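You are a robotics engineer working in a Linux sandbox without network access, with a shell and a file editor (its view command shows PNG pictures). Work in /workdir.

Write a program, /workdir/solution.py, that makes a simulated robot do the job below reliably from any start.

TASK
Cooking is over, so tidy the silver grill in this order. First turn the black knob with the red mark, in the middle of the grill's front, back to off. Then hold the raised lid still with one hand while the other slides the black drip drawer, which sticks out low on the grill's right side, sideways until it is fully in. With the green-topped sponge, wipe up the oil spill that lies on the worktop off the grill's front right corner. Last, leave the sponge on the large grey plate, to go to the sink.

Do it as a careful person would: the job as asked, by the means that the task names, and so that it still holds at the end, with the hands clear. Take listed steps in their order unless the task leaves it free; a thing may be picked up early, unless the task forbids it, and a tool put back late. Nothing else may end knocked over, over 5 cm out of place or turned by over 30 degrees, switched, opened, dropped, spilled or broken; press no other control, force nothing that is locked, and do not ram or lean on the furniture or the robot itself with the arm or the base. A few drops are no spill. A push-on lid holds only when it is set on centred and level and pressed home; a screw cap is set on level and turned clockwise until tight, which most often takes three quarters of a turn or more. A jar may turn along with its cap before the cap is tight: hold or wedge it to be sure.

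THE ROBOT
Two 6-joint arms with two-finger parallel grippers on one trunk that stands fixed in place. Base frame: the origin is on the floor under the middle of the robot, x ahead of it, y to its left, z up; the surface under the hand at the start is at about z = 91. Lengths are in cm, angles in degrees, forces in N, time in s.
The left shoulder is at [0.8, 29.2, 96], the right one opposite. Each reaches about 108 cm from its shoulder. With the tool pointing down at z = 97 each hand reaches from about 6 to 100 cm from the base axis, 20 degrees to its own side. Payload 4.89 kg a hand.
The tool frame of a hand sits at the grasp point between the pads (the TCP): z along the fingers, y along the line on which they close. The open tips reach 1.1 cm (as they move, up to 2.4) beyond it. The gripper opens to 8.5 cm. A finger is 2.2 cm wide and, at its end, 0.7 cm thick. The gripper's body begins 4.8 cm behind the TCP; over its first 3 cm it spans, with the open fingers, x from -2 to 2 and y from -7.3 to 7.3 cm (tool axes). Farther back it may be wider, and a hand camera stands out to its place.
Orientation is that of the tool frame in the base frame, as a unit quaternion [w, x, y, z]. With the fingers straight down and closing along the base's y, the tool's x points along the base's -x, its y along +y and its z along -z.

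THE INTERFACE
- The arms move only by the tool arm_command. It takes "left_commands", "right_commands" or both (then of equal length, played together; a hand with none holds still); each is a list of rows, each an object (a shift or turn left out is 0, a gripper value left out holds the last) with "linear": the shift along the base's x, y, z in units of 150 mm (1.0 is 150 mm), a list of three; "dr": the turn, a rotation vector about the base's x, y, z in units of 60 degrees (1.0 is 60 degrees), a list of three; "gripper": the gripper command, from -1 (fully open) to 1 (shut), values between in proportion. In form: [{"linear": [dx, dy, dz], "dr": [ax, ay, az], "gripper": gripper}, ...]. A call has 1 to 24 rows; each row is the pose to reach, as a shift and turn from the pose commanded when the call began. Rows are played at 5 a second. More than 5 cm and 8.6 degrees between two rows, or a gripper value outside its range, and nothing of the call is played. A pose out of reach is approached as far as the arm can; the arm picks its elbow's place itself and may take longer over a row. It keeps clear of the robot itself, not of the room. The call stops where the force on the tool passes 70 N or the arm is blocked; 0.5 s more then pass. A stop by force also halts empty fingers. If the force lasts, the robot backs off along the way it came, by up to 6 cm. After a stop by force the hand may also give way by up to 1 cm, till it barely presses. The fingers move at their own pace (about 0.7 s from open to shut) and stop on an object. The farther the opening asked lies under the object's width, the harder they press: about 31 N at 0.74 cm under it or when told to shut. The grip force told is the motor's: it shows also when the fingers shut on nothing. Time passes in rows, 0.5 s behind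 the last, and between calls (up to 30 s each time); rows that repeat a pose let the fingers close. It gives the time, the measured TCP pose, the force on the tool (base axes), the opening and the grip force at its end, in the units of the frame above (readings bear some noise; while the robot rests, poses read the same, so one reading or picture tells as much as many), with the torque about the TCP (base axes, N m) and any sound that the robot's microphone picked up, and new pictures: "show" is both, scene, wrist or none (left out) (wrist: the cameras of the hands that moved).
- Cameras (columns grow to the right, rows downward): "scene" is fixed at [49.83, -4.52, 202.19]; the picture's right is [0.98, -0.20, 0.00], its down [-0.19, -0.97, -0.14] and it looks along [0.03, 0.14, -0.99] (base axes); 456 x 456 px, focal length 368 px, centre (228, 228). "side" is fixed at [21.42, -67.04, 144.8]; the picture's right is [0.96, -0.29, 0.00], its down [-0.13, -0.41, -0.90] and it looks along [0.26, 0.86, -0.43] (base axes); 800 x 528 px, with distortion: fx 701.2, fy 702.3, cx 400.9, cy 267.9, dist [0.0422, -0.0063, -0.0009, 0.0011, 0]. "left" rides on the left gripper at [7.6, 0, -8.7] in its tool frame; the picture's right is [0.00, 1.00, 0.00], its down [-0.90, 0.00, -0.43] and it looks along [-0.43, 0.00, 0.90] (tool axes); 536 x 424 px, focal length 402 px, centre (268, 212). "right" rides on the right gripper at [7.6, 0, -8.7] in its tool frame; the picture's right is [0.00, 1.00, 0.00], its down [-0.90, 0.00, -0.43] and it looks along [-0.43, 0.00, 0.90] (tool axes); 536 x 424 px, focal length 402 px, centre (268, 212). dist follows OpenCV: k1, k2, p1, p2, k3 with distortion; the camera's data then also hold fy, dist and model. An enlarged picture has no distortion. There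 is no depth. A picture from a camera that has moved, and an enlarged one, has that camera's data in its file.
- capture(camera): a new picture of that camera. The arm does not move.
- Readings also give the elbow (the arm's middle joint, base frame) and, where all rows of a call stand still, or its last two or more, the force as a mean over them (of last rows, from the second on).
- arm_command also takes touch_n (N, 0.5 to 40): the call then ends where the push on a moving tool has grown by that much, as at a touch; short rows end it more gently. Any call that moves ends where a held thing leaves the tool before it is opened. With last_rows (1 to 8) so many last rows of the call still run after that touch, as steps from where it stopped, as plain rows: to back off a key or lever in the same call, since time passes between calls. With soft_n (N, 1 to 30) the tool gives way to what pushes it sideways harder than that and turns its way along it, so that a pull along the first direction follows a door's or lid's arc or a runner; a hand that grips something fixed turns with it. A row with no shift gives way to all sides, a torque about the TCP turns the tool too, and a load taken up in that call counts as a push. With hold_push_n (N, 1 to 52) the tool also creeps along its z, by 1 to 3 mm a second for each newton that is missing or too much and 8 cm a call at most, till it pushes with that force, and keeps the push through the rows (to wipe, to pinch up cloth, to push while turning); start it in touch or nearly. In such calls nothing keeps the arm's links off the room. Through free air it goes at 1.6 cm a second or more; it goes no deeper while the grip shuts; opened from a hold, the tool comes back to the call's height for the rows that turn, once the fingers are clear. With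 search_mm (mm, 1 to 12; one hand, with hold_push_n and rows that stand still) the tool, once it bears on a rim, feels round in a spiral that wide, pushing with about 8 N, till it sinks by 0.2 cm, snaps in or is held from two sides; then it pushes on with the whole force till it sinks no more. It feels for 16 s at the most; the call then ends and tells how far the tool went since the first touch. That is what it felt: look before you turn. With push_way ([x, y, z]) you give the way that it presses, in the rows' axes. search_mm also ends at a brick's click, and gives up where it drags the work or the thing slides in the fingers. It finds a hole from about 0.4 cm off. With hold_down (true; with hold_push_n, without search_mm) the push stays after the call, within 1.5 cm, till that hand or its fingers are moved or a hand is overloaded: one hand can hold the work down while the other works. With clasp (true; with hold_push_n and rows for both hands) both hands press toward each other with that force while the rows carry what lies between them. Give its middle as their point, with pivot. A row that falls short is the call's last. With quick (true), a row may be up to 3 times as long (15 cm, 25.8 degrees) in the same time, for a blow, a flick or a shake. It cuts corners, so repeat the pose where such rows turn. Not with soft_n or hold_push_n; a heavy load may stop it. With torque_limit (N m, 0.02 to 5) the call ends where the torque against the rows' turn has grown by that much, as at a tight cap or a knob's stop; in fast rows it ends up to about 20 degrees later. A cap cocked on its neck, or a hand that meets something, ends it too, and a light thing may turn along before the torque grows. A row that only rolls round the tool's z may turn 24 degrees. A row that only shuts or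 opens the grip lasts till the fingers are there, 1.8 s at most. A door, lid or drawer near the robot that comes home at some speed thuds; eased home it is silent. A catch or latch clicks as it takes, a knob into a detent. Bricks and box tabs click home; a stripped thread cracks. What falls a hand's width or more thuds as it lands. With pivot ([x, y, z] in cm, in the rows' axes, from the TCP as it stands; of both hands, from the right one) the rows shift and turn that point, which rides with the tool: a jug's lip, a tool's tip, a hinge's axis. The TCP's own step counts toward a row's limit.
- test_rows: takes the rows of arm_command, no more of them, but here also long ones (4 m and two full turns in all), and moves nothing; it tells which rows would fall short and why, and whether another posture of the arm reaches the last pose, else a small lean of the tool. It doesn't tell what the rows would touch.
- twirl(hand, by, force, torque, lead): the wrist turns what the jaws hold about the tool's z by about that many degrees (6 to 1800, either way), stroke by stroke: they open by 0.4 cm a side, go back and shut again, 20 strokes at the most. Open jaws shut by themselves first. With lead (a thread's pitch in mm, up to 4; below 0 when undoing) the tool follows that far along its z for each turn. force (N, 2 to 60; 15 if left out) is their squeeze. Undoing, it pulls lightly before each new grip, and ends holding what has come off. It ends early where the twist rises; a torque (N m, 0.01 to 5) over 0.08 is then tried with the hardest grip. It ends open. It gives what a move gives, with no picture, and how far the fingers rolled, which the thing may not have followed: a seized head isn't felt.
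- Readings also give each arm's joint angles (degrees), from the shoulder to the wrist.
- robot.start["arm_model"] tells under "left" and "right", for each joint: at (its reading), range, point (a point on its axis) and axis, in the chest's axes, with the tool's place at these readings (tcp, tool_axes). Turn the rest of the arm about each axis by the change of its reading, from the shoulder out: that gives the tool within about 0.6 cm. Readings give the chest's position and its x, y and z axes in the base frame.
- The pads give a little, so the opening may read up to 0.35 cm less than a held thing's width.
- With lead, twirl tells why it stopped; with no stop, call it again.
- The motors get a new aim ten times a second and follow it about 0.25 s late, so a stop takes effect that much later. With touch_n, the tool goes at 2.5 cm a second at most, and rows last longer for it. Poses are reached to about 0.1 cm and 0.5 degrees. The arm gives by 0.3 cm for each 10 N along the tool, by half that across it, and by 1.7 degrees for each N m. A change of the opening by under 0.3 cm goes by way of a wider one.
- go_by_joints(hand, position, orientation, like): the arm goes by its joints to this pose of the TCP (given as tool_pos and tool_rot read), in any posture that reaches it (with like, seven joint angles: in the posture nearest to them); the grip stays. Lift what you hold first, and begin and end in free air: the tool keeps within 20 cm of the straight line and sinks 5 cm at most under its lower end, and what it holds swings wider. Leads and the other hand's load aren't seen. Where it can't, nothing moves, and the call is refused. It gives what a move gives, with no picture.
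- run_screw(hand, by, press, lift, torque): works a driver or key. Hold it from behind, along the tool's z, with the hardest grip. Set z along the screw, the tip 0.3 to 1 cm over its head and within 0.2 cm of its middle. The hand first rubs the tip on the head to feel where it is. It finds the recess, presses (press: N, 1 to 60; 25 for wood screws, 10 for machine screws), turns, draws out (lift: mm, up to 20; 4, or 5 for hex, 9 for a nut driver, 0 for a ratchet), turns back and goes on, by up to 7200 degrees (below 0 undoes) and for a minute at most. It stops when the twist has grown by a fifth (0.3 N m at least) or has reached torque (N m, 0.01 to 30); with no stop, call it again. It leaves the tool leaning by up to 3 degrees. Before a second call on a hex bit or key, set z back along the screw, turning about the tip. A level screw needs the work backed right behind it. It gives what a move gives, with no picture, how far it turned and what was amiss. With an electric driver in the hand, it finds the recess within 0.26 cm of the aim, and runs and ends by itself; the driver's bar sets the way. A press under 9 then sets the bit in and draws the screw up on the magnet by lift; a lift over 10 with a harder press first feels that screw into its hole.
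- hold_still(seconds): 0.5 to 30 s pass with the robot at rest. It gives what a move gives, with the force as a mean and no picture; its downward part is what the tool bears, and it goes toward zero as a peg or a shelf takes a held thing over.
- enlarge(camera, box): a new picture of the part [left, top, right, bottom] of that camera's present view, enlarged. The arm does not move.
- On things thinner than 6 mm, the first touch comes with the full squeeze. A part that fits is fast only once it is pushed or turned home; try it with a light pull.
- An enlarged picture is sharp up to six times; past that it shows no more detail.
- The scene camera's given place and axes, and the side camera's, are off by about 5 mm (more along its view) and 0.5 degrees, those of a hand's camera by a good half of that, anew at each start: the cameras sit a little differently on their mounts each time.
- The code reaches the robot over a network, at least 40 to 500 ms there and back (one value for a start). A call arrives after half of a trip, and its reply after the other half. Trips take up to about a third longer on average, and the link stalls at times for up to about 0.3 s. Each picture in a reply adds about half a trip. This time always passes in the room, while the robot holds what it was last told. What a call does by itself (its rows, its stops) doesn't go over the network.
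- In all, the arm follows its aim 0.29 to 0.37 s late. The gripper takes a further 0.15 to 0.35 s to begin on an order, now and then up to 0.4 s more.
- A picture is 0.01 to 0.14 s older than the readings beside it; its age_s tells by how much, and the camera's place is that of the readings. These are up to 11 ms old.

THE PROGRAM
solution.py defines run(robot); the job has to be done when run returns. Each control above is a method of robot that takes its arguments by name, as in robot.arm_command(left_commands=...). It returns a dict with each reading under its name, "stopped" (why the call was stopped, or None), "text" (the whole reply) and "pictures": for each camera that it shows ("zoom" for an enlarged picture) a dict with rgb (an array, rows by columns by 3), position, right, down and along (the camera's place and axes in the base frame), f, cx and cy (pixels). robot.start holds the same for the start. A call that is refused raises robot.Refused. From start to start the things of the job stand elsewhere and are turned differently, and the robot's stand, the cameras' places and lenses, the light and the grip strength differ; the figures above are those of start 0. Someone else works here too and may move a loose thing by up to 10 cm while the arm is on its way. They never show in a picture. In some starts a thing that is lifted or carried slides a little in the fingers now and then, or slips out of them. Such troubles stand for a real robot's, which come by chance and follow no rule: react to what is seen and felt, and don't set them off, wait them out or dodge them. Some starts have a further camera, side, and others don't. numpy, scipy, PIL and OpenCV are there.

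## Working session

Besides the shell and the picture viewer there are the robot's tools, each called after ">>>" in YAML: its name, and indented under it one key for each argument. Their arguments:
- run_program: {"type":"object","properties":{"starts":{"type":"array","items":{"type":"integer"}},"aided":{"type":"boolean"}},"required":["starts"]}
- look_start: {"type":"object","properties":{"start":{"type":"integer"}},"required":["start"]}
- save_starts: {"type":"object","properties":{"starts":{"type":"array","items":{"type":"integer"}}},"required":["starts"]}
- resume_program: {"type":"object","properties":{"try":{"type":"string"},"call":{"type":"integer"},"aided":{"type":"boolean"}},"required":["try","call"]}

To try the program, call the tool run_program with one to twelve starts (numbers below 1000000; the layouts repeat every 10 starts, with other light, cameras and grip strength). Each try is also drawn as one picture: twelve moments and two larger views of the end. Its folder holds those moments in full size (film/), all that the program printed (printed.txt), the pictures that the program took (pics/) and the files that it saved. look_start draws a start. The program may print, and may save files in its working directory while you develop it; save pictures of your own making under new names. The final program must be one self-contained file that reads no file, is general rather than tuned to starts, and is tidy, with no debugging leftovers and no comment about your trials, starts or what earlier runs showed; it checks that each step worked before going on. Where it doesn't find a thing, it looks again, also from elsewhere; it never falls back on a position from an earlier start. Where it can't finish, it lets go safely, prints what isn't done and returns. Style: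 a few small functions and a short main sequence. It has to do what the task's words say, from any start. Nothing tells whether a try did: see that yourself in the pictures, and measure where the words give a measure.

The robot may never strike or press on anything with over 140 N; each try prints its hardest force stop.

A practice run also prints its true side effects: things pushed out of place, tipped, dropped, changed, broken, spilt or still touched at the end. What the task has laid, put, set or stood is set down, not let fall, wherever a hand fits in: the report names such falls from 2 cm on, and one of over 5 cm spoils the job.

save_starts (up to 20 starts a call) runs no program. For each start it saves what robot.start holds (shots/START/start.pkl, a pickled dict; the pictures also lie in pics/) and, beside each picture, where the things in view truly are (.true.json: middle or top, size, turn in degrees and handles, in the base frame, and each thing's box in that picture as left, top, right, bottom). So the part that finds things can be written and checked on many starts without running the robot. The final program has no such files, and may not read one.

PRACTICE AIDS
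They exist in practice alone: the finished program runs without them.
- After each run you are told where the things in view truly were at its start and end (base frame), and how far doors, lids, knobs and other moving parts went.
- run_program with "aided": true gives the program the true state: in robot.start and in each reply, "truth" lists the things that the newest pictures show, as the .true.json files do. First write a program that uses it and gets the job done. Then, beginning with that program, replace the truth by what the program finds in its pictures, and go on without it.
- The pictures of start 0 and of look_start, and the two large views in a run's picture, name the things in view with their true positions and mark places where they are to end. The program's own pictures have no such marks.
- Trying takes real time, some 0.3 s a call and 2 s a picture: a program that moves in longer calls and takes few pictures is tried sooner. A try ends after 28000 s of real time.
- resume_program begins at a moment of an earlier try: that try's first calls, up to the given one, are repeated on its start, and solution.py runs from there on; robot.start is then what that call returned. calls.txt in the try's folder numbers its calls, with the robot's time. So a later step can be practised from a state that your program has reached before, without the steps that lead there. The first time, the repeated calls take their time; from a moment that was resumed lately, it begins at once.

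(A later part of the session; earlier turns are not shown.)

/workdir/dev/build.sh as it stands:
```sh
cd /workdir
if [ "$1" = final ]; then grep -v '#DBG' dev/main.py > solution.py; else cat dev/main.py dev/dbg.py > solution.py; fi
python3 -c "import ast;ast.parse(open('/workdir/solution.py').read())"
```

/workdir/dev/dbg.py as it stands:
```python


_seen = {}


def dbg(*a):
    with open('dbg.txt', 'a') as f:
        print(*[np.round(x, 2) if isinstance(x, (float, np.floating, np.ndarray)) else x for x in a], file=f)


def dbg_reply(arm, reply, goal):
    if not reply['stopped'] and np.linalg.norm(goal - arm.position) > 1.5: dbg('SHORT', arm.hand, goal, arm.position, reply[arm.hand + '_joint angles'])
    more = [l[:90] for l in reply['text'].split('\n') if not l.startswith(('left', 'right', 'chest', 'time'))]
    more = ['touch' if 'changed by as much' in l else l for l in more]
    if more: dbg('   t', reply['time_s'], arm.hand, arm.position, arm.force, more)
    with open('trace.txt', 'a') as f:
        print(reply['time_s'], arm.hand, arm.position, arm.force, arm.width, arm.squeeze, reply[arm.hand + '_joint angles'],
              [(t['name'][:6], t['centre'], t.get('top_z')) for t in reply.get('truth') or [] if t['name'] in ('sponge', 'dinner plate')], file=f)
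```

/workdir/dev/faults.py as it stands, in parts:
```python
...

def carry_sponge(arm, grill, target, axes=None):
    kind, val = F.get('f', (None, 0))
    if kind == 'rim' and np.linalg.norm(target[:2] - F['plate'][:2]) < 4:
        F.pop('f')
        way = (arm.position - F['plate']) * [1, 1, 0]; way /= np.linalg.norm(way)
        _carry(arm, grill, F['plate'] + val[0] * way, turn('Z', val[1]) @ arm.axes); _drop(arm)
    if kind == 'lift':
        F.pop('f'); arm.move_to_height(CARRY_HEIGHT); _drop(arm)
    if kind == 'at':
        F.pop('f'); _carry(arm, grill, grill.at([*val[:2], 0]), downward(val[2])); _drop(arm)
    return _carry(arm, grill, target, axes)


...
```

>>> run_program:
  starts: [0,1,2,3,4,5,6,7,8,9]
  aided: true

```text
start 0: the program crashed; ended at 113 s after 49 calls; force stops 0; side effects: sponge is still touched; sponge was laid on the spill, not wiped over it; picture: runs/016_start0/film.png
truly, at the start (base frame, cm): function dial middle [57.2, 15.1, 95.7], turned to 80.5 degrees (shut 0.0, open 80.0); grill lid middle [90.1, 15.0, 120.4], turned to 90.0 degrees (shut 0.0, open 90.0); drip drawer middle [72.0, -5.2, 92.9], slid to 9.0 (shut 0.0, open 9.5); sponge middle [43.0, 6.4, 92.6]; dinner plate middle [37.0, 31.0, 92.2], turned -90.0 degrees; heat dial middle [57.2, 8.0, 95.6], turned to 216.0 degrees (shut 0.0, open 216.0)
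truly, at the end (base frame, cm): function dial middle [57.2, 15.1, 95.7], turned to 80.5 degrees (shut 0.0, open 80.0); grill lid middle [90.1, 15.0, 120.4], turned to 90.0 degrees (shut 0.0, open 90.0); drip drawer middle [72.0, 3.8, 92.9], slid to 0.0 (shut 0.0, open 9.5); sponge middle [43.1, 6.4, 92.6]; dinner plate middle [37.0, 31.0, 92.2], turned -90.0 degrees; heat dial middle [57.2, 8.0, 95.6], turned to 216.0 degrees (shut 0.0, open 216.0); panini grill middle [71.0, 15.0, 97.4], turned -90.0 degrees; high heat spatula middle [65.0, 39.5, 92.6], turned 177.0 degrees
truly, parts that move: function dial turns from 0 (shut) to 80 (open) degrees: 80.5 at the start, 80.5 to 80.5 on the way, 80.5 at the end; grill lid turns from 0 (shut) to 90 (open) degrees: 90 at the start, 90 to 90 on the way, 90 at the end; drip drawer slides from 0 (shut) to 95 (open) mm: 90 at the start, -0 to 90 on the way, 0 at the end; heat dial turns from 0 (shut) to 216 (open) degrees: 216 at the start, 216 to 216 on the way, 216 at the end; upper grill plate turns from 0 (shut) to 21 (open) degrees: 3.7 at the start, 1.8 to 3.7 on the way, 1.8 at the end; kettle lid turns from 0 (shut) to 82 (open) degrees: -0 at the start, -0 to -0 on the way, -0 at the end; left wall cupboard door turns from 0 (shut) to 108 (open) degrees: 0 at the start, 0 to 0 on the way, 0 at the end; kettle switch turns from 0 (shut) to 14 (open) degrees: 0 at the start, 0 to 0 on the way, 0 at the end
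0 ('rim', (12, 0))
Traceback (most recent call last):
  File "solution.py", line 686, in run
    _run(robot)
    ~~~~^^^^^^^
  File "solution.py", line 617, in run
    if attempt(robot, step):
       ~~~~~~~^^^^^^^^^^^^^
  File "solution.py", line 602, in attempt
    return step()
  File "solution.py", line 436, in wipe_spill
    wipe(self.left, self.grill, oil)
    ~~~~^^^^^^^^^^^^^^^^^^^^^^^^^^^^
  File "solution.py", line 582, in wipe
    carry_sponge(arm, grill, path[0], closing=grill.axes @ (X if arm.axes[0, 1] > 0 else -X))
    ~~~~~~~~~~~~^^^^^^^^^^^^^^^^^^^^^^^^^^^^^^^^^^^^^^^^^^^^^^^^^^^^^^^^^^^^^^^^^^^^^^^^^^^^^
TypeError: carry_sponge() got an unexpected keyword argument 'closing'

start 1: the program crashed; ended at 107 s after 49 calls; force stops 0; side effects: sponge is still touched; sponge was laid on the spill, not wiped over it; picture: runs/016_start1/film.png
truly, at the start (base frame, cm): function dial middle [57.2, 15.1, 95.7], turned to 80.5 degrees (shut 0.0, open 80.0); grill lid middle [90.1, 15.0, 120.4], turned to 90.0 degrees (shut 0.0, open 90.0); drip drawer middle [72.0, -5.2, 92.9], slid to 9.0 (shut 0.0, open 9.5); sponge middle [34.2, 1.5, 92.6]; dinner plate middle [37.0, 31.0, 92.2], turned -90.0 degrees
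truly, at the end (base frame, cm): function dial middle [57.2, 15.1, 95.7], turned to 80.5 degrees (shut 0.0, open 80.0); grill lid middle [90.1, 15.0, 120.4], turned to 90.0 degrees (shut 0.0, open 90.0); drip drawer middle [72.0, 3.8, 92.9], slid to 0.0 (shut 0.0, open 9.5); sponge middle [34.2, 1.4, 92.6]; dinner plate middle [37.0, 31.0, 92.2], turned -90.0 degrees; heat dial middle [57.2, 8.0, 95.6], turned to 216.0 degrees (shut 0.0, open 216.0); panini grill middle [71.0, 15.0, 97.4], turned -90.0 degrees
truly, parts that move: function dial turns from 0 (shut) to 80 (open) degrees: 80.5 at the start, 80.5 to 80.5 on the way, 80.5 at the end; grill lid turns from 0 (shut) to 90 (open) degrees: 90 at the start, 90 to 90 on the way, 90 at the end; drip drawer slides from 0 (shut) to 95 (open) mm: 90 at the start, -0 to 90 on the way, 0 at the end; heat dial turns from 0 (shut) to 216 (open) degrees: 216 at the start, 216 to 216 on the way, 216 at the end; upper grill plate turns from 0 (shut) to 21 (open) degrees: 3.7 at the start, 1.9 to 3.7 on the way, 1.9 at the end; kettle lid turns from 0 (shut) to 82 (open) degrees: -0 at the start, -0 to -0 on the way, -0 at the end; left wall cupboard door turns from 0 (shut) to 108 (open) degrees: 0 at the start, 0 to 0 on the way, 0 at the end; top right drawer unit drawer slides from 0 (shut) to 475 (open) mm: 0 at the start, 0 to 0 on the way, 0 at the end
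1 ('rim', (14.5, -45))
Traceback (most recent call last):
  File "solution.py", line 686, in run
    _run(robot)
    ~~~~^^^^^^^
  File "solution.py", line 617, in run
    if attempt(robot, step):
       ~~~~~~~^^^^^^^^^^^^^
  File "solution.py", line 602, in attempt
    return step()
  File "solution.py", line 436, in wipe_spill
    wipe(self.left, self.grill, oil)
    ~~~~^^^^^^^^^^^^^^^^^^^^^^^^^^^^
  File "solution.py", line 582, in wipe
    carry_sponge(arm, grill, path[0], closing=grill.axes @ (X if arm.axes[0, 1] > 0 else -X))
    ~~~~~~~~~~~~^^^^^^^^^^^^^^^^^^^^^^^^^^^^^^^^^^^^^^^^^^^^^^^^^^^^^^^^^^^^^^^^^^^^^^^^^^^^^
TypeError: carry_sponge() got an unexpected keyword argument 'closing'

start 2: the program crashed; ended at 119 s after 49 calls; force stops 0; side effects: sponge is still touched; sponge was laid on the spill, not wiped over it; picture: runs/016_start2/film.png
truly, at the start (base frame, cm): function dial middle [57.2, 15.1, 95.7], turned to 80.5 degrees (shut 0.0, open 80.0); grill lid middle [90.1, 15.0, 120.4], turned to 90.0 degrees (shut 0.0, open 90.0); drip drawer middle [72.0, -5.2, 92.9], slid to 9.0 (shut 0.0, open 9.5); sponge middle [34.4, 2.2, 92.6]; dinner plate middle [37.0, 31.0, 92.2], turned -90.0 degrees
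truly, at the end (base frame, cm): function dial middle [57.2, 15.1, 95.7], turned to 80.5 degrees (shut 0.0, open 80.0); grill lid middle [90.1, 15.0, 120.4], turned to 90.0 degrees (shut 0.0, open 90.0); drip drawer middle [72.0, 3.8, 92.9], slid to 0.0 (shut 0.0, open 9.5); sponge middle [34.4, 2.1, 92.6]; dinner plate middle [37.0, 31.0, 92.2], turned -90.0 degrees; top right drawer unit drawer middle [44.2, -9.0, 77.8], slid to 0.0 (shut 0.0, open 47.5); heat dial middle [57.2, 8.0, 95.6], turned to 216.0 degrees (shut 0.0, open 216.0); panini grill middle [71.0, 15.0, 97.4], turned -90.0 degrees
truly, parts that move: function dial turns from 0 (shut) to 80 (open) degrees: 80.5 at the start, 80.5 to 80.5 on the way, 80.5 at the end; grill lid turns from 0 (shut) to 90 (open) degrees: 90 at the start, 90 to 90 on the way, 90 at the end; drip drawer slides from 0 (shut) to 95 (open) mm: 90 at the start, -0 to 90 on the way, 0 at the end; heat dial turns from 0 (shut) to 216 (open) degrees: 216 at the start, 216 to 216 on the way, 216 at the end; upper grill plate turns from 0 (shut) to 21 (open) degrees: 3.7 at the start, 1.7 to 3.7 on the way, 1.7 at the end; wall cupboard light button slides from 0 (shut) to 2 (open) mm: -0 at the start, -0 to -0 on the way, -0 at the end; kettle lid turns from 0 (shut) to 82 (open) degrees: -0 at the start, -0 to -0 on the way, -0 at the end; left wall cupboard door turns from 0 (shut) to 108 (open) degrees: 0 at the start, 0 to 0 on the way, 0 at the end
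2 ('rim', (9, 80))
Traceback (most recent call last):
  File "solution.py", line 686, in run
    _run(robot)
    ~~~~^^^^^^^
  File "solution.py", line 617, in run
    if attempt(robot, step):
       ~~~~~~~^^^^^^^^^^^^^
  File "solution.py", line 602, in attempt
    return step()
  File "solution.py", line 436, in wipe_spill
    wipe(self.left, self.grill, oil)
    ~~~~^^^^^^^^^^^^^^^^^^^^^^^^^^^^
  File "solution.py", line 582, in wipe
    carry_sponge(arm, grill, path[0], closing=grill.axes @ (X if arm.axes[0, 1] > 0 else -X))
    ~~~~~~~~~~~~^^^^^^^^^^^^^^^^^^^^^^^^^^^^^^^^^^^^^^^^^^^^^^^^^^^^^^^^^^^^^^^^^^^^^^^^^^^^^
TypeError: carry_sponge() got an unexpected keyword argument 'closing'

start 3: the program crashed; ended at 103 s after 49 calls; force stops 0; side effects: sponge is still touched; sponge was laid on the spill, not wiped over it; picture: runs/016_start3/film.png
truly, at the start (base frame, cm): function dial middle [62.2, 20.1, 95.7], turned to 80.5 degrees (shut 0.0, open 80.0); grill lid middle [95.1, 20.0, 120.4], turned to 90.0 degrees (shut 0.0, open 90.0); drip drawer middle [77.0, -0.2, 92.9], slid to 9.0 (shut 0.0, open 9.5); sponge middle [45.0, 5.7, 92.6]; dinner plate middle [38.9, 49.6, 92.2], turned -91.0 degrees
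truly, at the end (base frame, cm): function dial middle [62.2, 20.1, 95.7], turned to 80.5 degrees (shut 0.0, open 80.0); grill lid middle [95.1, 20.0, 120.4], turned to 90.0 degrees (shut 0.0, open 90.0); drip drawer middle [77.0, 8.8, 92.9], slid to 0.0 (shut 0.0, open 9.5); sponge middle [45.2, 5.4, 92.6]; dinner plate middle [38.9, 49.6, 92.2], turned -91.0 degrees; heat dial middle [62.2, 13.0, 95.6], turned to 216.0 degrees (shut 0.0, open 216.0); top right drawer unit drawer middle [49.2, -4.0, 77.8], slid to 0.0 (shut 0.0, open 47.5); second right drawer unit drawer middle [49.2, -4.0, 63.5], slid to 0.0 (shut 0.0, open 47.5); panini grill middle [76.0, 20.0, 97.4], turned -90.0 degrees; high heat spatula middle [70.0, 44.5, 92.6], turned 177.0 degrees
truly, parts that move: function dial turns from 0 (shut) to 80 (open) degrees: 80.5 at the start, 80.5 to 80.5 on the way, 80.5 at the end; grill lid turns from 0 (shut) to 90 (open) degrees: 90 at the start, 90 to 90 on the way, 90 at the end; drip drawer slides from 0 (shut) to 95 (open) mm: 90 at the start, -0 to 90 on the way, 0 at the end; heat dial turns from 0 (shut) to 216 (open) degrees: 216 at the start, 216 to 216 on the way, 216 at the end; upper grill plate turns from 0 (shut) to 21 (open) degrees: 3.7 at the start, 1.9 to 3.7 on the way, 1.9 at the end; left wall cupboard door turns from 0 (shut) to 108 (open) degrees: 0 at the start, 0 to 0 on the way, 0 at the end; kettle lid turns from 0 (shut) to 82 (open) degrees: -0 at the start, -0 to -0 on the way, -0 at the end; kettle switch turns from 0 (shut) to 14 (open) degrees: 0 at the start, 0 to 0 on the way, 0 at the end
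3 ('rim', (13.8, -80))
Traceback (most recent call last):
  File "solution.py", line 686, in run
    _run(robot)
    ~~~~^^^^^^^
  File "solution.py", line 617, in run
    if attempt(robot, step):
       ~~~~~~~^^^^^^^^^^^^^
  File "solution.py", line 602, in attempt
    return step()
  File "solution.py", line 436, in wipe_spill
    wipe(self.left, self.grill, oil)
    ~~~~^^^^^^^^^^^^^^^^^^^^^^^^^^^^
  File "solution.py", line 582, in wipe
    carry_sponge(arm, grill, path[0], closing=grill.axes @ (X if arm.axes[0, 1] > 0 else -X))
    ~~~~~~~~~~~~^^^^^^^^^^^^^^^^^^^^^^^^^^^^^^^^^^^^^^^^^^^^^^^^^^^^^^^^^^^^^^^^^^^^^^^^^^^^^
TypeError: carry_sponge() got an unexpected keyword argument 'closing'

start 4: the program crashed; ended at 113 s after 49 calls; force stops 0; side effects: sponge is still touched; sponge was laid on the spill, not wiped over it; picture: runs/016_start4/film.png
truly, at the start (base frame, cm): function dial middle [57.2, 15.1, 95.7], turned to 80.5 degrees (shut 0.0, open 80.0); grill lid middle [90.1, 15.0, 120.4], turned to 90.0 degrees (shut 0.0, open 90.0); drip drawer middle [72.0, -5.2, 92.9], slid to 9.0 (shut 0.0, open 9.5); sponge middle [39.4, 2.4, 92.6]; dinner plate middle [33.5, 29.7, 92.2], turned -92.0 degrees
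truly, at the end (base frame, cm): function dial middle [57.2, 15.1, 95.7], turned to 80.5 degrees (shut 0.0, open 80.0); grill lid middle [90.1, 15.0, 120.4], turned to 90.0 degrees (shut 0.0, open 90.0); drip drawer middle [72.0, 3.8, 92.9], slid to 0.0 (shut 0.0, open 9.5); sponge middle [39.5, 2.3, 92.6]; dinner plate middle [33.5, 29.7, 92.2], turned -92.0 degrees; heat dial middle [57.2, 8.0, 95.6], turned to 216.0 degrees (shut 0.0, open 216.0); panini grill middle [71.0, 15.0, 97.4], turned -90.0 degrees; high heat spatula middle [65.0, 39.5, 92.6], turned 177.0 degrees
truly, parts that move: function dial turns from 0 (shut) to 80 (open) degrees: 80.5 at the start, 80.5 to 80.5 on the way, 80.5 at the end; grill lid turns from 0 (shut) to 90 (open) degrees: 90 at the start, 90 to 90 on the way, 90 at the end; drip drawer slides from 0 (shut) to 95 (open) mm: 90 at the start, -0 to 90 on the way, 0 at the end; heat dial turns from 0 (shut) to 216 (open) degrees: 216 at the start, 216 to 216 on the way, 216 at the end; upper grill plate turns from 0 (shut) to 21 (open) degrees: 3.7 at the start, 1.8 to 3.7 on the way, 1.8 at the end; kettle lid turns from 0 (shut) to 82 (open) degrees: -0 at the start, -0 to -0 on the way, -0 at the end; left wall cupboard door turns from 0 (shut) to 108 (open) degrees: 0 at the start, 0 to 0 on the way, 0 at the end; kettle switch turns from 0 (shut) to 14 (open) degrees: 0 at the start, 0 to 0 on the way, 0 at the end
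4 ('at', (-21.5, 0, 0))
Traceback (most recent call last):
  File "solution.py", line 686, in run
    _run(robot)
    ~~~~^^^^^^^
  File "solution.py", line 617, in run
    if attempt(robot, step):
       ~~~~~~~^^^^^^^^^^^^^
  File "solution.py", line 602, in attempt
    return step()
  File "solution.py", line 436, in wipe_spill
    wipe(self.left, self.grill, oil)
    ~~~~^^^^^^^^^^^^^^^^^^^^^^^^^^^^
  File "solution.py", line 582, in wipe
    carry_sponge(arm, grill, path[0], closing=grill.axes @ (X if arm.axes[0, 1] > 0 else -X))
    ~~~~~~~~~~~~^^^^^^^^^^^^^^^^^^^^^^^^^^^^^^^^^^^^^^^^^^^^^^^^^^^^^^^^^^^^^^^^^^^^^^^^^^^^^
TypeError: carry_sponge() got an unexpected keyword argument 'closing'

start 5: the program crashed; ended at 108 s after 50 calls; force stops 0; side effects: sponge is still touched; sponge was laid on the spill, not wiped over it; picture: runs/016_start5/film.png
truly, at the start (base frame, cm): function dial middle [72.2, 30.1, 95.7], turned to 80.5 degrees (shut 0.0, open 80.0); grill lid middle [105.1, 30.0, 120.4], turned to 90.0 degrees (shut 0.0, open 90.0); drip drawer middle [87.0, 9.8, 92.9], slid to 9.0 (shut 0.0, open 9.5); sponge middle [53.5, 18.9, 92.6]; dinner plate middle [47.3, 48.1, 92.2], turned -171.0 degrees
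truly, at the end (base frame, cm): function dial middle [72.2, 30.1, 95.7], turned to 80.5 degrees (shut 0.0, open 80.0); grill lid middle [105.1, 30.0, 120.4], turned to 90.0 degrees (shut 0.0, open 90.0); drip drawer middle [87.0, 18.8, 92.9], slid to 0.0 (shut 0.0, open 9.5); sponge middle [53.6, 19.0, 92.6]; dinner plate middle [47.3, 48.1, 92.2], turned -171.0 degrees; heat dial middle [72.2, 23.0, 95.6], turned to 216.0 degrees (shut 0.0, open 216.0); top right drawer unit drawer middle [59.2, 6.0, 77.8], slid to 0.0 (shut 0.0, open 47.5); second right drawer unit drawer middle [59.2, 6.0, 63.5], slid to 0.0 (shut 0.0, open 47.5); panini grill middle [86.0, 30.0, 97.4], turned -90.0 degrees; high heat spatula middle [80.0, 54.5, 92.6], turned 177.0 degrees
truly, parts that move: function dial turns from 0 (shut) to 80 (open) degrees: 80.5 at the start, 80.5 to 80.5 on the way, 80.5 at the end; grill lid turns from 0 (shut) to 90 (open) degrees: 90 at the start, 90 to 90 on the way, 90 at the end; drip drawer slides from 0 (shut) to 95 (open) mm: 90 at the start, -0 to 90 on the way, 0 at the end; heat dial turns from 0 (shut) to 216 (open) degrees: 216 at the start, 216 to 216 on the way, 216 at the end; upper grill plate turns from 0 (shut) to 21 (open) degrees: 3.7 at the start, 1.9 to 3.7 on the way, 1.9 at the end; kettle lid turns from 0 (shut) to 82 (open) degrees: -0 at the start, -0 to -0 on the way, -0 at the end; left wall cupboard door turns from 0 (shut) to 108 (open) degrees: 0 at the start, 0 to 0 on the way, 0 at the end; kettle switch turns from 0 (shut) to 14 (open) degrees: 0 at the start, 0 to 0 on the way, 0 at the end
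5 ('rim', (15.3, 80))
Traceback (most recent call last):
  File "solution.py", line 686, in run
    _run(robot)
    ~~~~^^^^^^^
  File "solution.py", line 617, in run
    if attempt(robot, step):
       ~~~~~~~^^^^^^^^^^^^^
  File "solution.py", line 602, in attempt
    return step()
  File "solution.py", line 436, in wipe_spill
    wipe(self.left, self.grill, oil)
    ~~~~^^^^^^^^^^^^^^^^^^^^^^^^^^^^
  File "solution.py", line 582, in wipe
    carry_sponge(arm, grill, path[0], closing=grill.axes @ (X if arm.axes[0, 1] > 0 else -X))
    ~~~~~~~~~~~~^^^^^^^^^^^^^^^^^^^^^^^^^^^^^^^^^^^^^^^^^^^^^^^^^^^^^^^^^^^^^^^^^^^^^^^^^^^^^
TypeError: carry_sponge() got an unexpected keyword argument 'closing'

start 6: the program crashed; ended at 106 s after 49 calls; force stops 0; side effects: sponge is still touched; sponge was laid on the spill, not wiped over it; picture: runs/016_start6/film.png
truly, at the start (base frame, cm): function dial middle [57.2, 15.2, 95.7], turned to 80.5 degrees (shut 0.0, open 80.0); grill lid middle [90.1, 15.0, 120.4], turned to 90.0 degrees (shut 0.0, open 90.0); drip drawer middle [72.0, -5.2, 92.9], slid to 9.0 (shut 0.0, open 9.5); sponge middle [36.7, 1.8, 92.6]; dinner plate middle [32.2, 33.6, 92.2], turned -98.0 degrees
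truly, at the end (base frame, cm): function dial middle [57.2, 15.2, 95.7], turned to 80.5 degrees (shut 0.0, open 80.0); grill lid middle [90.1, 15.0, 120.4], turned to 90.0 degrees (shut 0.0, open 90.0); drip drawer middle [72.0, 3.8, 92.9], slid to 0.0 (shut 0.0, open 9.5); sponge middle [36.7, 1.9, 92.6]; dinner plate middle [32.2, 33.6, 92.2], turned -98.0 degrees; heat dial middle [57.2, 8.0, 95.6], turned to 216.0 degrees (shut 0.0, open 216.0); panini grill middle [71.0, 15.0, 97.4], turned -90.0 degrees
truly, parts that move: function dial turns from 0 (shut) to 80 (open) degrees: 80.5 at the start, 80.5 to 80.5 on the way, 80.5 at the end; grill lid turns from 0 (shut) to 90 (open) degrees: 90 at the start, 90 to 90 on the way, 90 at the end; drip drawer slides from 0 (shut) to 95 (open) mm: 90 at the start, -0 to 90 on the way, 0 at the end; heat dial turns from 0 (shut) to 216 (open) degrees: 216 at the start, 216 to 216 on the way, 216 at the end; upper grill plate turns from 0 (shut) to 21 (open) degrees: 3.7 at the start, 1.9 to 3.7 on the way, 1.9 at the end; kettle lid turns from 0 (shut) to 82 (open) degrees: -0 at the start, -0 to -0 on the way, -0 at the end; left wall cupboard door turns from 0 (shut) to 108 (open) degrees: 0 at the start, 0 to 0 on the way, 0 at the end; kettle switch turns from 0 (shut) to 14 (open) degrees: 0 at the start, 0 to 0 on the way, 0 at the end
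6 ('at', (-20, -5, 90))
Traceback (most recent call last):
  File "solution.py", line 686, in run
    _run(robot)
    ~~~~^^^^^^^
  File "solution.py", line 617, in run
    if attempt(robot, step):
       ~~~~~~~^^^^^^^^^^^^^
  File "solution.py", line 602, in attempt
    return step()
  File "solution.py", line 436, in wipe_spill
    wipe(self.left, self.grill, oil)
    ~~~~^^^^^^^^^^^^^^^^^^^^^^^^^^^^
  File "solution.py", line 582, in wipe
    carry_sponge(arm, grill, path[0], closing=grill.axes @ (X if arm.axes[0, 1] > 0 else -X))
    ~~~~~~~~~~~~^^^^^^^^^^^^^^^^^^^^^^^^^^^^^^^^^^^^^^^^^^^^^^^^^^^^^^^^^^^^^^^^^^^^^^^^^^^^^
TypeError: carry_sponge() got an unexpected keyword argument 'closing'

start 7: the program crashed; ended at 115 s after 49 calls; force stops 0; side effects: sponge is still touched; sponge was laid on the spill, not wiped over it; picture: runs/016_start7/film.png
truly, at the start (base frame, cm): function dial middle [67.2, 25.1, 95.7], turned to 80.5 degrees (shut 0.0, open 80.0); grill lid middle [100.1, 25.0, 120.4], turned to 90.0 degrees (shut 0.0, open 90.0); drip drawer middle [82.0, 4.8, 92.9], slid to 9.0 (shut 0.0, open 9.5); sponge middle [47.1, 12.6, 92.6]; dinner plate middle [47.0, 41.0, 92.2], turned -90.0 degrees
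truly, at the end (base frame, cm): function dial middle [67.2, 25.1, 95.7], turned to 80.5 degrees (shut 0.0, open 80.0); grill lid middle [100.1, 25.0, 120.4], turned to 90.0 degrees (shut 0.0, open 90.0); drip drawer middle [82.0, 13.8, 92.9], slid to 0.0 (shut 0.0, open 9.5); sponge middle [47.2, 12.5, 92.6]; dinner plate middle [47.0, 41.0, 92.2], turned -90.0 degrees; heat dial middle [67.2, 18.0, 95.6], turned to 216.0 degrees (shut 0.0, open 216.0); top right drawer unit drawer middle [54.2, 1.0, 77.8], slid to 0.0 (shut 0.0, open 47.5); second right drawer unit drawer middle [54.2, 1.0, 63.5], slid to 0.0 (shut 0.0, open 47.5); panini grill middle [81.0, 25.0, 97.4], turned -90.0 degrees; high heat spatula middle [75.0, 49.5, 92.6], turned 177.0 degrees
truly, parts that move: function dial turns from 0 (shut) to 80 (open) degrees: 80.5 at the start, 80.5 to 80.5 on the way, 80.5 at the end; grill lid turns from 0 (shut) to 90 (open) degrees: 90 at the start, 90 to 90 on the way, 90 at the end; drip drawer slides from 0 (shut) to 95 (open) mm: 90 at the start, -0 to 90 on the way, 0 at the end; heat dial turns from 0 (shut) to 216 (open) degrees: 216 at the start, 216 to 216 on the way, 216 at the end; upper grill plate turns from 0 (shut) to 21 (open) degrees: 3.7 at the start, 1.7 to 3.7 on the way, 1.7 at the end; kettle lid turns from 0 (shut) to 82 (open) degrees: -0 at the start, -0 to -0 on the way, -0 at the end; left wall cupboard door turns from 0 (shut) to 108 (open) degrees: 0 at the start, 0 to 0 on the way, 0 at the end; top right drawer unit drawer slides from 0 (shut) to 475 (open) mm: 0 at the start, 0 to 0 on the way, 0 at the end
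7 ('rim', (10.5, 0))
Traceback (most recent call last):
  File "solution.py", line 686, in run
    _run(robot)
    ~~~~^^^^^^^
  File "solution.py", line 617, in run
    if attempt(robot, step):
       ~~~~~~~^^^^^^^^^^^^^
  File "solution.py", line 602, in attempt
    return step()
  File "solution.py", line 436, in wipe_spill
    wipe(self.left, self.grill, oil)
    ~~~~^^^^^^^^^^^^^^^^^^^^^^^^^^^^
  File "solution.py", line 582, in wipe
    carry_sponge(arm, grill, path[0], closing=grill.axes @ (X if arm.axes[0, 1] > 0 else -X))
    ~~~~~~~~~~~~^^^^^^^^^^^^^^^^^^^^^^^^^^^^^^^^^^^^^^^^^^^^^^^^^^^^^^^^^^^^^^^^^^^^^^^^^^^^^
TypeError: carry_sponge() got an unexpected keyword argument 'closing'

start 8: the program crashed; ended at 116 s after 49 calls; force stops 0; side effects: sponge is still touched; sponge was laid on the spill, not wiped over it; picture: runs/016_start8/film.png
truly, at the start (base frame, cm): function dial middle [62.2, 25.2, 95.7], turned to 80.5 degrees (shut 0.0, open 80.0); grill lid middle [95.1, 25.0, 120.4], turned to 90.0 degrees (shut 0.0, open 90.0); drip drawer middle [77.0, 4.8, 92.9], slid to 9.0 (shut 0.0, open 9.5); sponge middle [51.6, 18.0, 92.6]; dinner plate middle [37.2, 53.5, 92.2], turned -90.0 degrees
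truly, at the end (base frame, cm): function dial middle [62.2, 25.2, 95.7], turned to 80.5 degrees (shut 0.0, open 80.0); grill lid middle [95.1, 25.0, 120.4], turned to 90.0 degrees (shut 0.0, open 90.0); drip drawer middle [77.0, 13.8, 92.9], slid to 0.0 (shut 0.0, open 9.5); sponge middle [51.8, 17.8, 92.6]; dinner plate middle [37.2, 53.5, 92.2], turned -90.0 degrees; heat dial middle [62.2, 18.0, 95.6], turned to 216.0 degrees (shut 0.0, open 216.0); top right drawer unit drawer middle [49.2, 1.0, 77.8], slid to 0.0 (shut 0.0, open 47.5); panini grill middle [76.0, 25.0, 97.4], turned -90.0 degrees; high heat spatula middle [70.0, 49.5, 92.6], turned 177.0 degrees
truly, parts that move: function dial turns from 0 (shut) to 80 (open) degrees: 80.5 at the start, 80.5 to 80.5 on the way, 80.5 at the end; grill lid turns from 0 (shut) to 90 (open) degrees: 90 at the start, 90 to 90 on the way, 90 at the end; drip drawer slides from 0 (shut) to 95 (open) mm: 90 at the start, -0 to 90 on the way, 0 at the end; heat dial turns from 0 (shut) to 216 (open) degrees: 216 at the start, 216 to 216 on the way, 216 at the end; upper grill plate turns from 0 (shut) to 21 (open) degrees: 3.7 at the start, 1.7 to 3.7 on the way, 1.7 at the end; kettle lid turns from 0 (shut) to 82 (open) degrees: -0 at the start, -0 to -0 on the way, -0 at the end; left wall cupboard door turns from 0 (shut) to 108 (open) degrees: 0 at the start, 0 to 0 on the way, 0 at the end; top right drawer unit drawer slides from 0 (shut) to 475 (open) mm: 0 at the start, 0 to 0 on the way, 0 at the end
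8 ('rim', (13, 0))
Traceback (most recent call last):
  File "solution.py", line 686, in run
    _run(robot)
    ~~~~^^^^^^^
  File "solution.py", line 617, in run
    if attempt(robot, step):
       ~~~~~~~^^^^^^^^^^^^^
  File "solution.py", line 602, in attempt
    return step()
  File "solution.py", line 436, in wipe_spill
    wipe(self.left, self.grill, oil)
    ~~~~^^^^^^^^^^^^^^^^^^^^^^^^^^^^
  File "solution.py", line 582, in wipe
    carry_sponge(arm, grill, path[0], closing=grill.axes @ (X if arm.axes[0, 1] > 0 else -X))
    ~~~~~~~~~~~~^^^^^^^^^^^^^^^^^^^^^^^^^^^^^^^^^^^^^^^^^^^^^^^^^^^^^^^^^^^^^^^^^^^^^^^^^^^^^
TypeError: carry_sponge() got an unexpected keyword argument 'closing'

start 9: the program crashed; ended at 148 s after 62 calls; force stops 0; side effects: sponge is still touched; sponge was laid on the spill, not wiped over it; picture: runs/016_start9/film.png
truly, at the start (base frame, cm): function dial middle [57.2, 15.2, 95.7], turned to 80.5 degrees (shut 0.0, open 80.0); grill lid middle [90.1, 15.0, 120.4], turned to 90.0 degrees (shut 0.0, open 90.0); drip drawer middle [72.0, -5.2, 92.9], slid to 9.0 (shut 0.0, open 9.5); sponge middle [45.2, 8.3, 92.6]; dinner plate middle [37.0, 31.0, 92.2], turned -90.0 degrees
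truly, at the end (base frame, cm): function dial middle [57.2, 15.2, 95.7], turned to 80.5 degrees (shut 0.0, open 80.0); grill lid middle [90.1, 15.0, 120.4], turned to 90.0 degrees (shut 0.0, open 90.0); drip drawer middle [72.0, 3.8, 92.9], slid to 0.0 (shut 0.0, open 9.5); sponge middle [45.0, 8.3, 92.6]; dinner plate middle [37.0, 31.0, 92.2], turned -90.0 degrees; heat dial middle [57.2, 8.0, 95.6], turned to 216.0 degrees (shut 0.0, open 216.0); panini grill middle [71.0, 15.0, 97.4], turned -90.0 degrees; high heat spatula middle [65.0, 39.5, 92.6], turned 177.0 degrees; middle cabinet drawer middle [44.2, 48.5, 77.8], slid to 0.0 (shut 0.0, open 47.5)
truly, parts that move: function dial turns from 0 (shut) to 80 (open) degrees: 80.5 at the start, 80.5 to 80.5 on the way, 80.5 at the end; grill lid turns from 0 (shut) to 90 (open) degrees: 90 at the start, 90 to 90 on the way, 90 at the end; drip drawer slides from 0 (shut) to 95 (open) mm: 90 at the start, -0 to 90 on the way, 0 at the end; heat dial turns from 0 (shut) to 216 (open) degrees: 216 at the start, 216 to 216 on the way, 216 at the end; upper grill plate turns from 0 (shut) to 21 (open) degrees: 3.7 at the start, 1.8 to 3.7 on the way, 1.8 at the end; wall cupboard light button slides from 0 (shut) to 2 (open) mm: -0 at the start, -0 to -0 on the way, -0 at the end; kettle lid turns from 0 (shut) to 82 (open) degrees: -0 at the start, -0 to -0 on the way, -0 at the end; left wall cupboard door turns from 0 (shut) to 108 (open) degrees: 0 at the start, 0 to 0 on the way, 0 at the end
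9 ('off', (0, 4.5, 0))
FAULT offset (0, 4.5, 0)
Trouble: a finger met something by the sponge
Traceback (most recent call last):
  File "solution.py", line 686, in run
    _run(robot)
    ~~~~^^^^^^^
  File "solution.py", line 617, in run
    if attempt(robot, step):
       ~~~~~~~^^^^^^^^^^^^^
  File "solution.py", line 602, in attempt
    return step()
  File "solution.py", line 436, in wipe_spill
    wipe(self.left, self.grill, oil)
    ~~~~^^^^^^^^^^^^^^^^^^^^^^^^^^^^
  File "solution.py", line 582, in wipe
    carry_sponge(arm, grill, path[0], closing=grill.axes @ (X if arm.axes[0, 1] > 0 else -X))
    ~~~~~~~~~~~~^^^^^^^^^^^^^^^^^^^^^^^^^^^^^^^^^^^^^^^^^^^^^^^^^^^^^^^^^^^^^^^^^^^^^^^^^^^^^
TypeError: carry_sponge() got an unexpected keyword argument 'closing'
```

```bash
cd /workdir && grep -h "^drawer\|thud\|SHORT" runs/016_*/dbg.txt | cut -c1-110; sed -i "s/def carry_sponge(arm, grill, target, axes=None)/def carry_sponge(arm, grill, target, closing=None)/; s/turn('Z', val\[1\]) @ arm.axes)/turn('Z', val[1]) @ arm.axes[:, 1])/; s/downward(val\[2\]))/downward(val[2])[:, 1])/; s/return _carry(arm, grill, target, axes)/return _carry(arm, grill, target, closing)/" dev/faults.py; grep -n _carry dev/faults.py
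sh dev/build.sh; cat dev/faults.py >> solution.py; cat >> solution.py <<'E'
SCEN=[('rim',(12,0)),('rim',(14.5,45)),('rim',(9,80)),('rim',(13.8,-80)),('at',(-21.5,0,180)),('rim',(15.3,80)),('at',(-20,-5,90)),('rim',(10.5,0)),('rim',(13,0)),('off',(0,4.5,0))]
E
```

```text
drawer True -0.02 [ 0.9 -2.6 -0.1] [70.66 -5.18 94.05]
drawer True -0.09 [-0.2 -3.1 -0.4] [70.72 -5.17 94.05]
drawer True -0.11 [-0.6 -2.9 -1.6] [70.61 -5.14 94.  ]
drawer True 0.02 [-0.7 -3.7 -1. ] [75.62 -0.14 94.06]
drawer True -0.02 [-0.5 -3.9 -0.9] [70.61 -5.15 94.07]
drawer True -0.13 [ 1.4 -1.2 -1.8] [85.82  9.84 94.04]
drawer True 0.15 [ 0.  -1.5 -0.8] [70.58 -5.01 93.87]
drawer True -0.03 [-0.4 -2.1 -0.3] [80.66  4.89 94.  ]
drawer True -0.03 [-0.5 -3.5 -0.3] [75.82  4.86 94.05]
drawer True -0.04 [ 0.5 -2.1 -1.2] [70.65 -5.05 93.96]
4:_run, _carry, _move = run, carry_sponge, Arm.move
18:        _carry(arm, grill, F['plate'] + val[0] * way, turn('Z', val[1]) @ arm.axes[:, 1]); _drop(arm)
22:        F.pop('f'); _carry(arm, grill, grill.at([*val[:2], 0]), downward(val[2])[:, 1]); _drop(arm)
23:    return _carry(arm, grill, target, closing)
```

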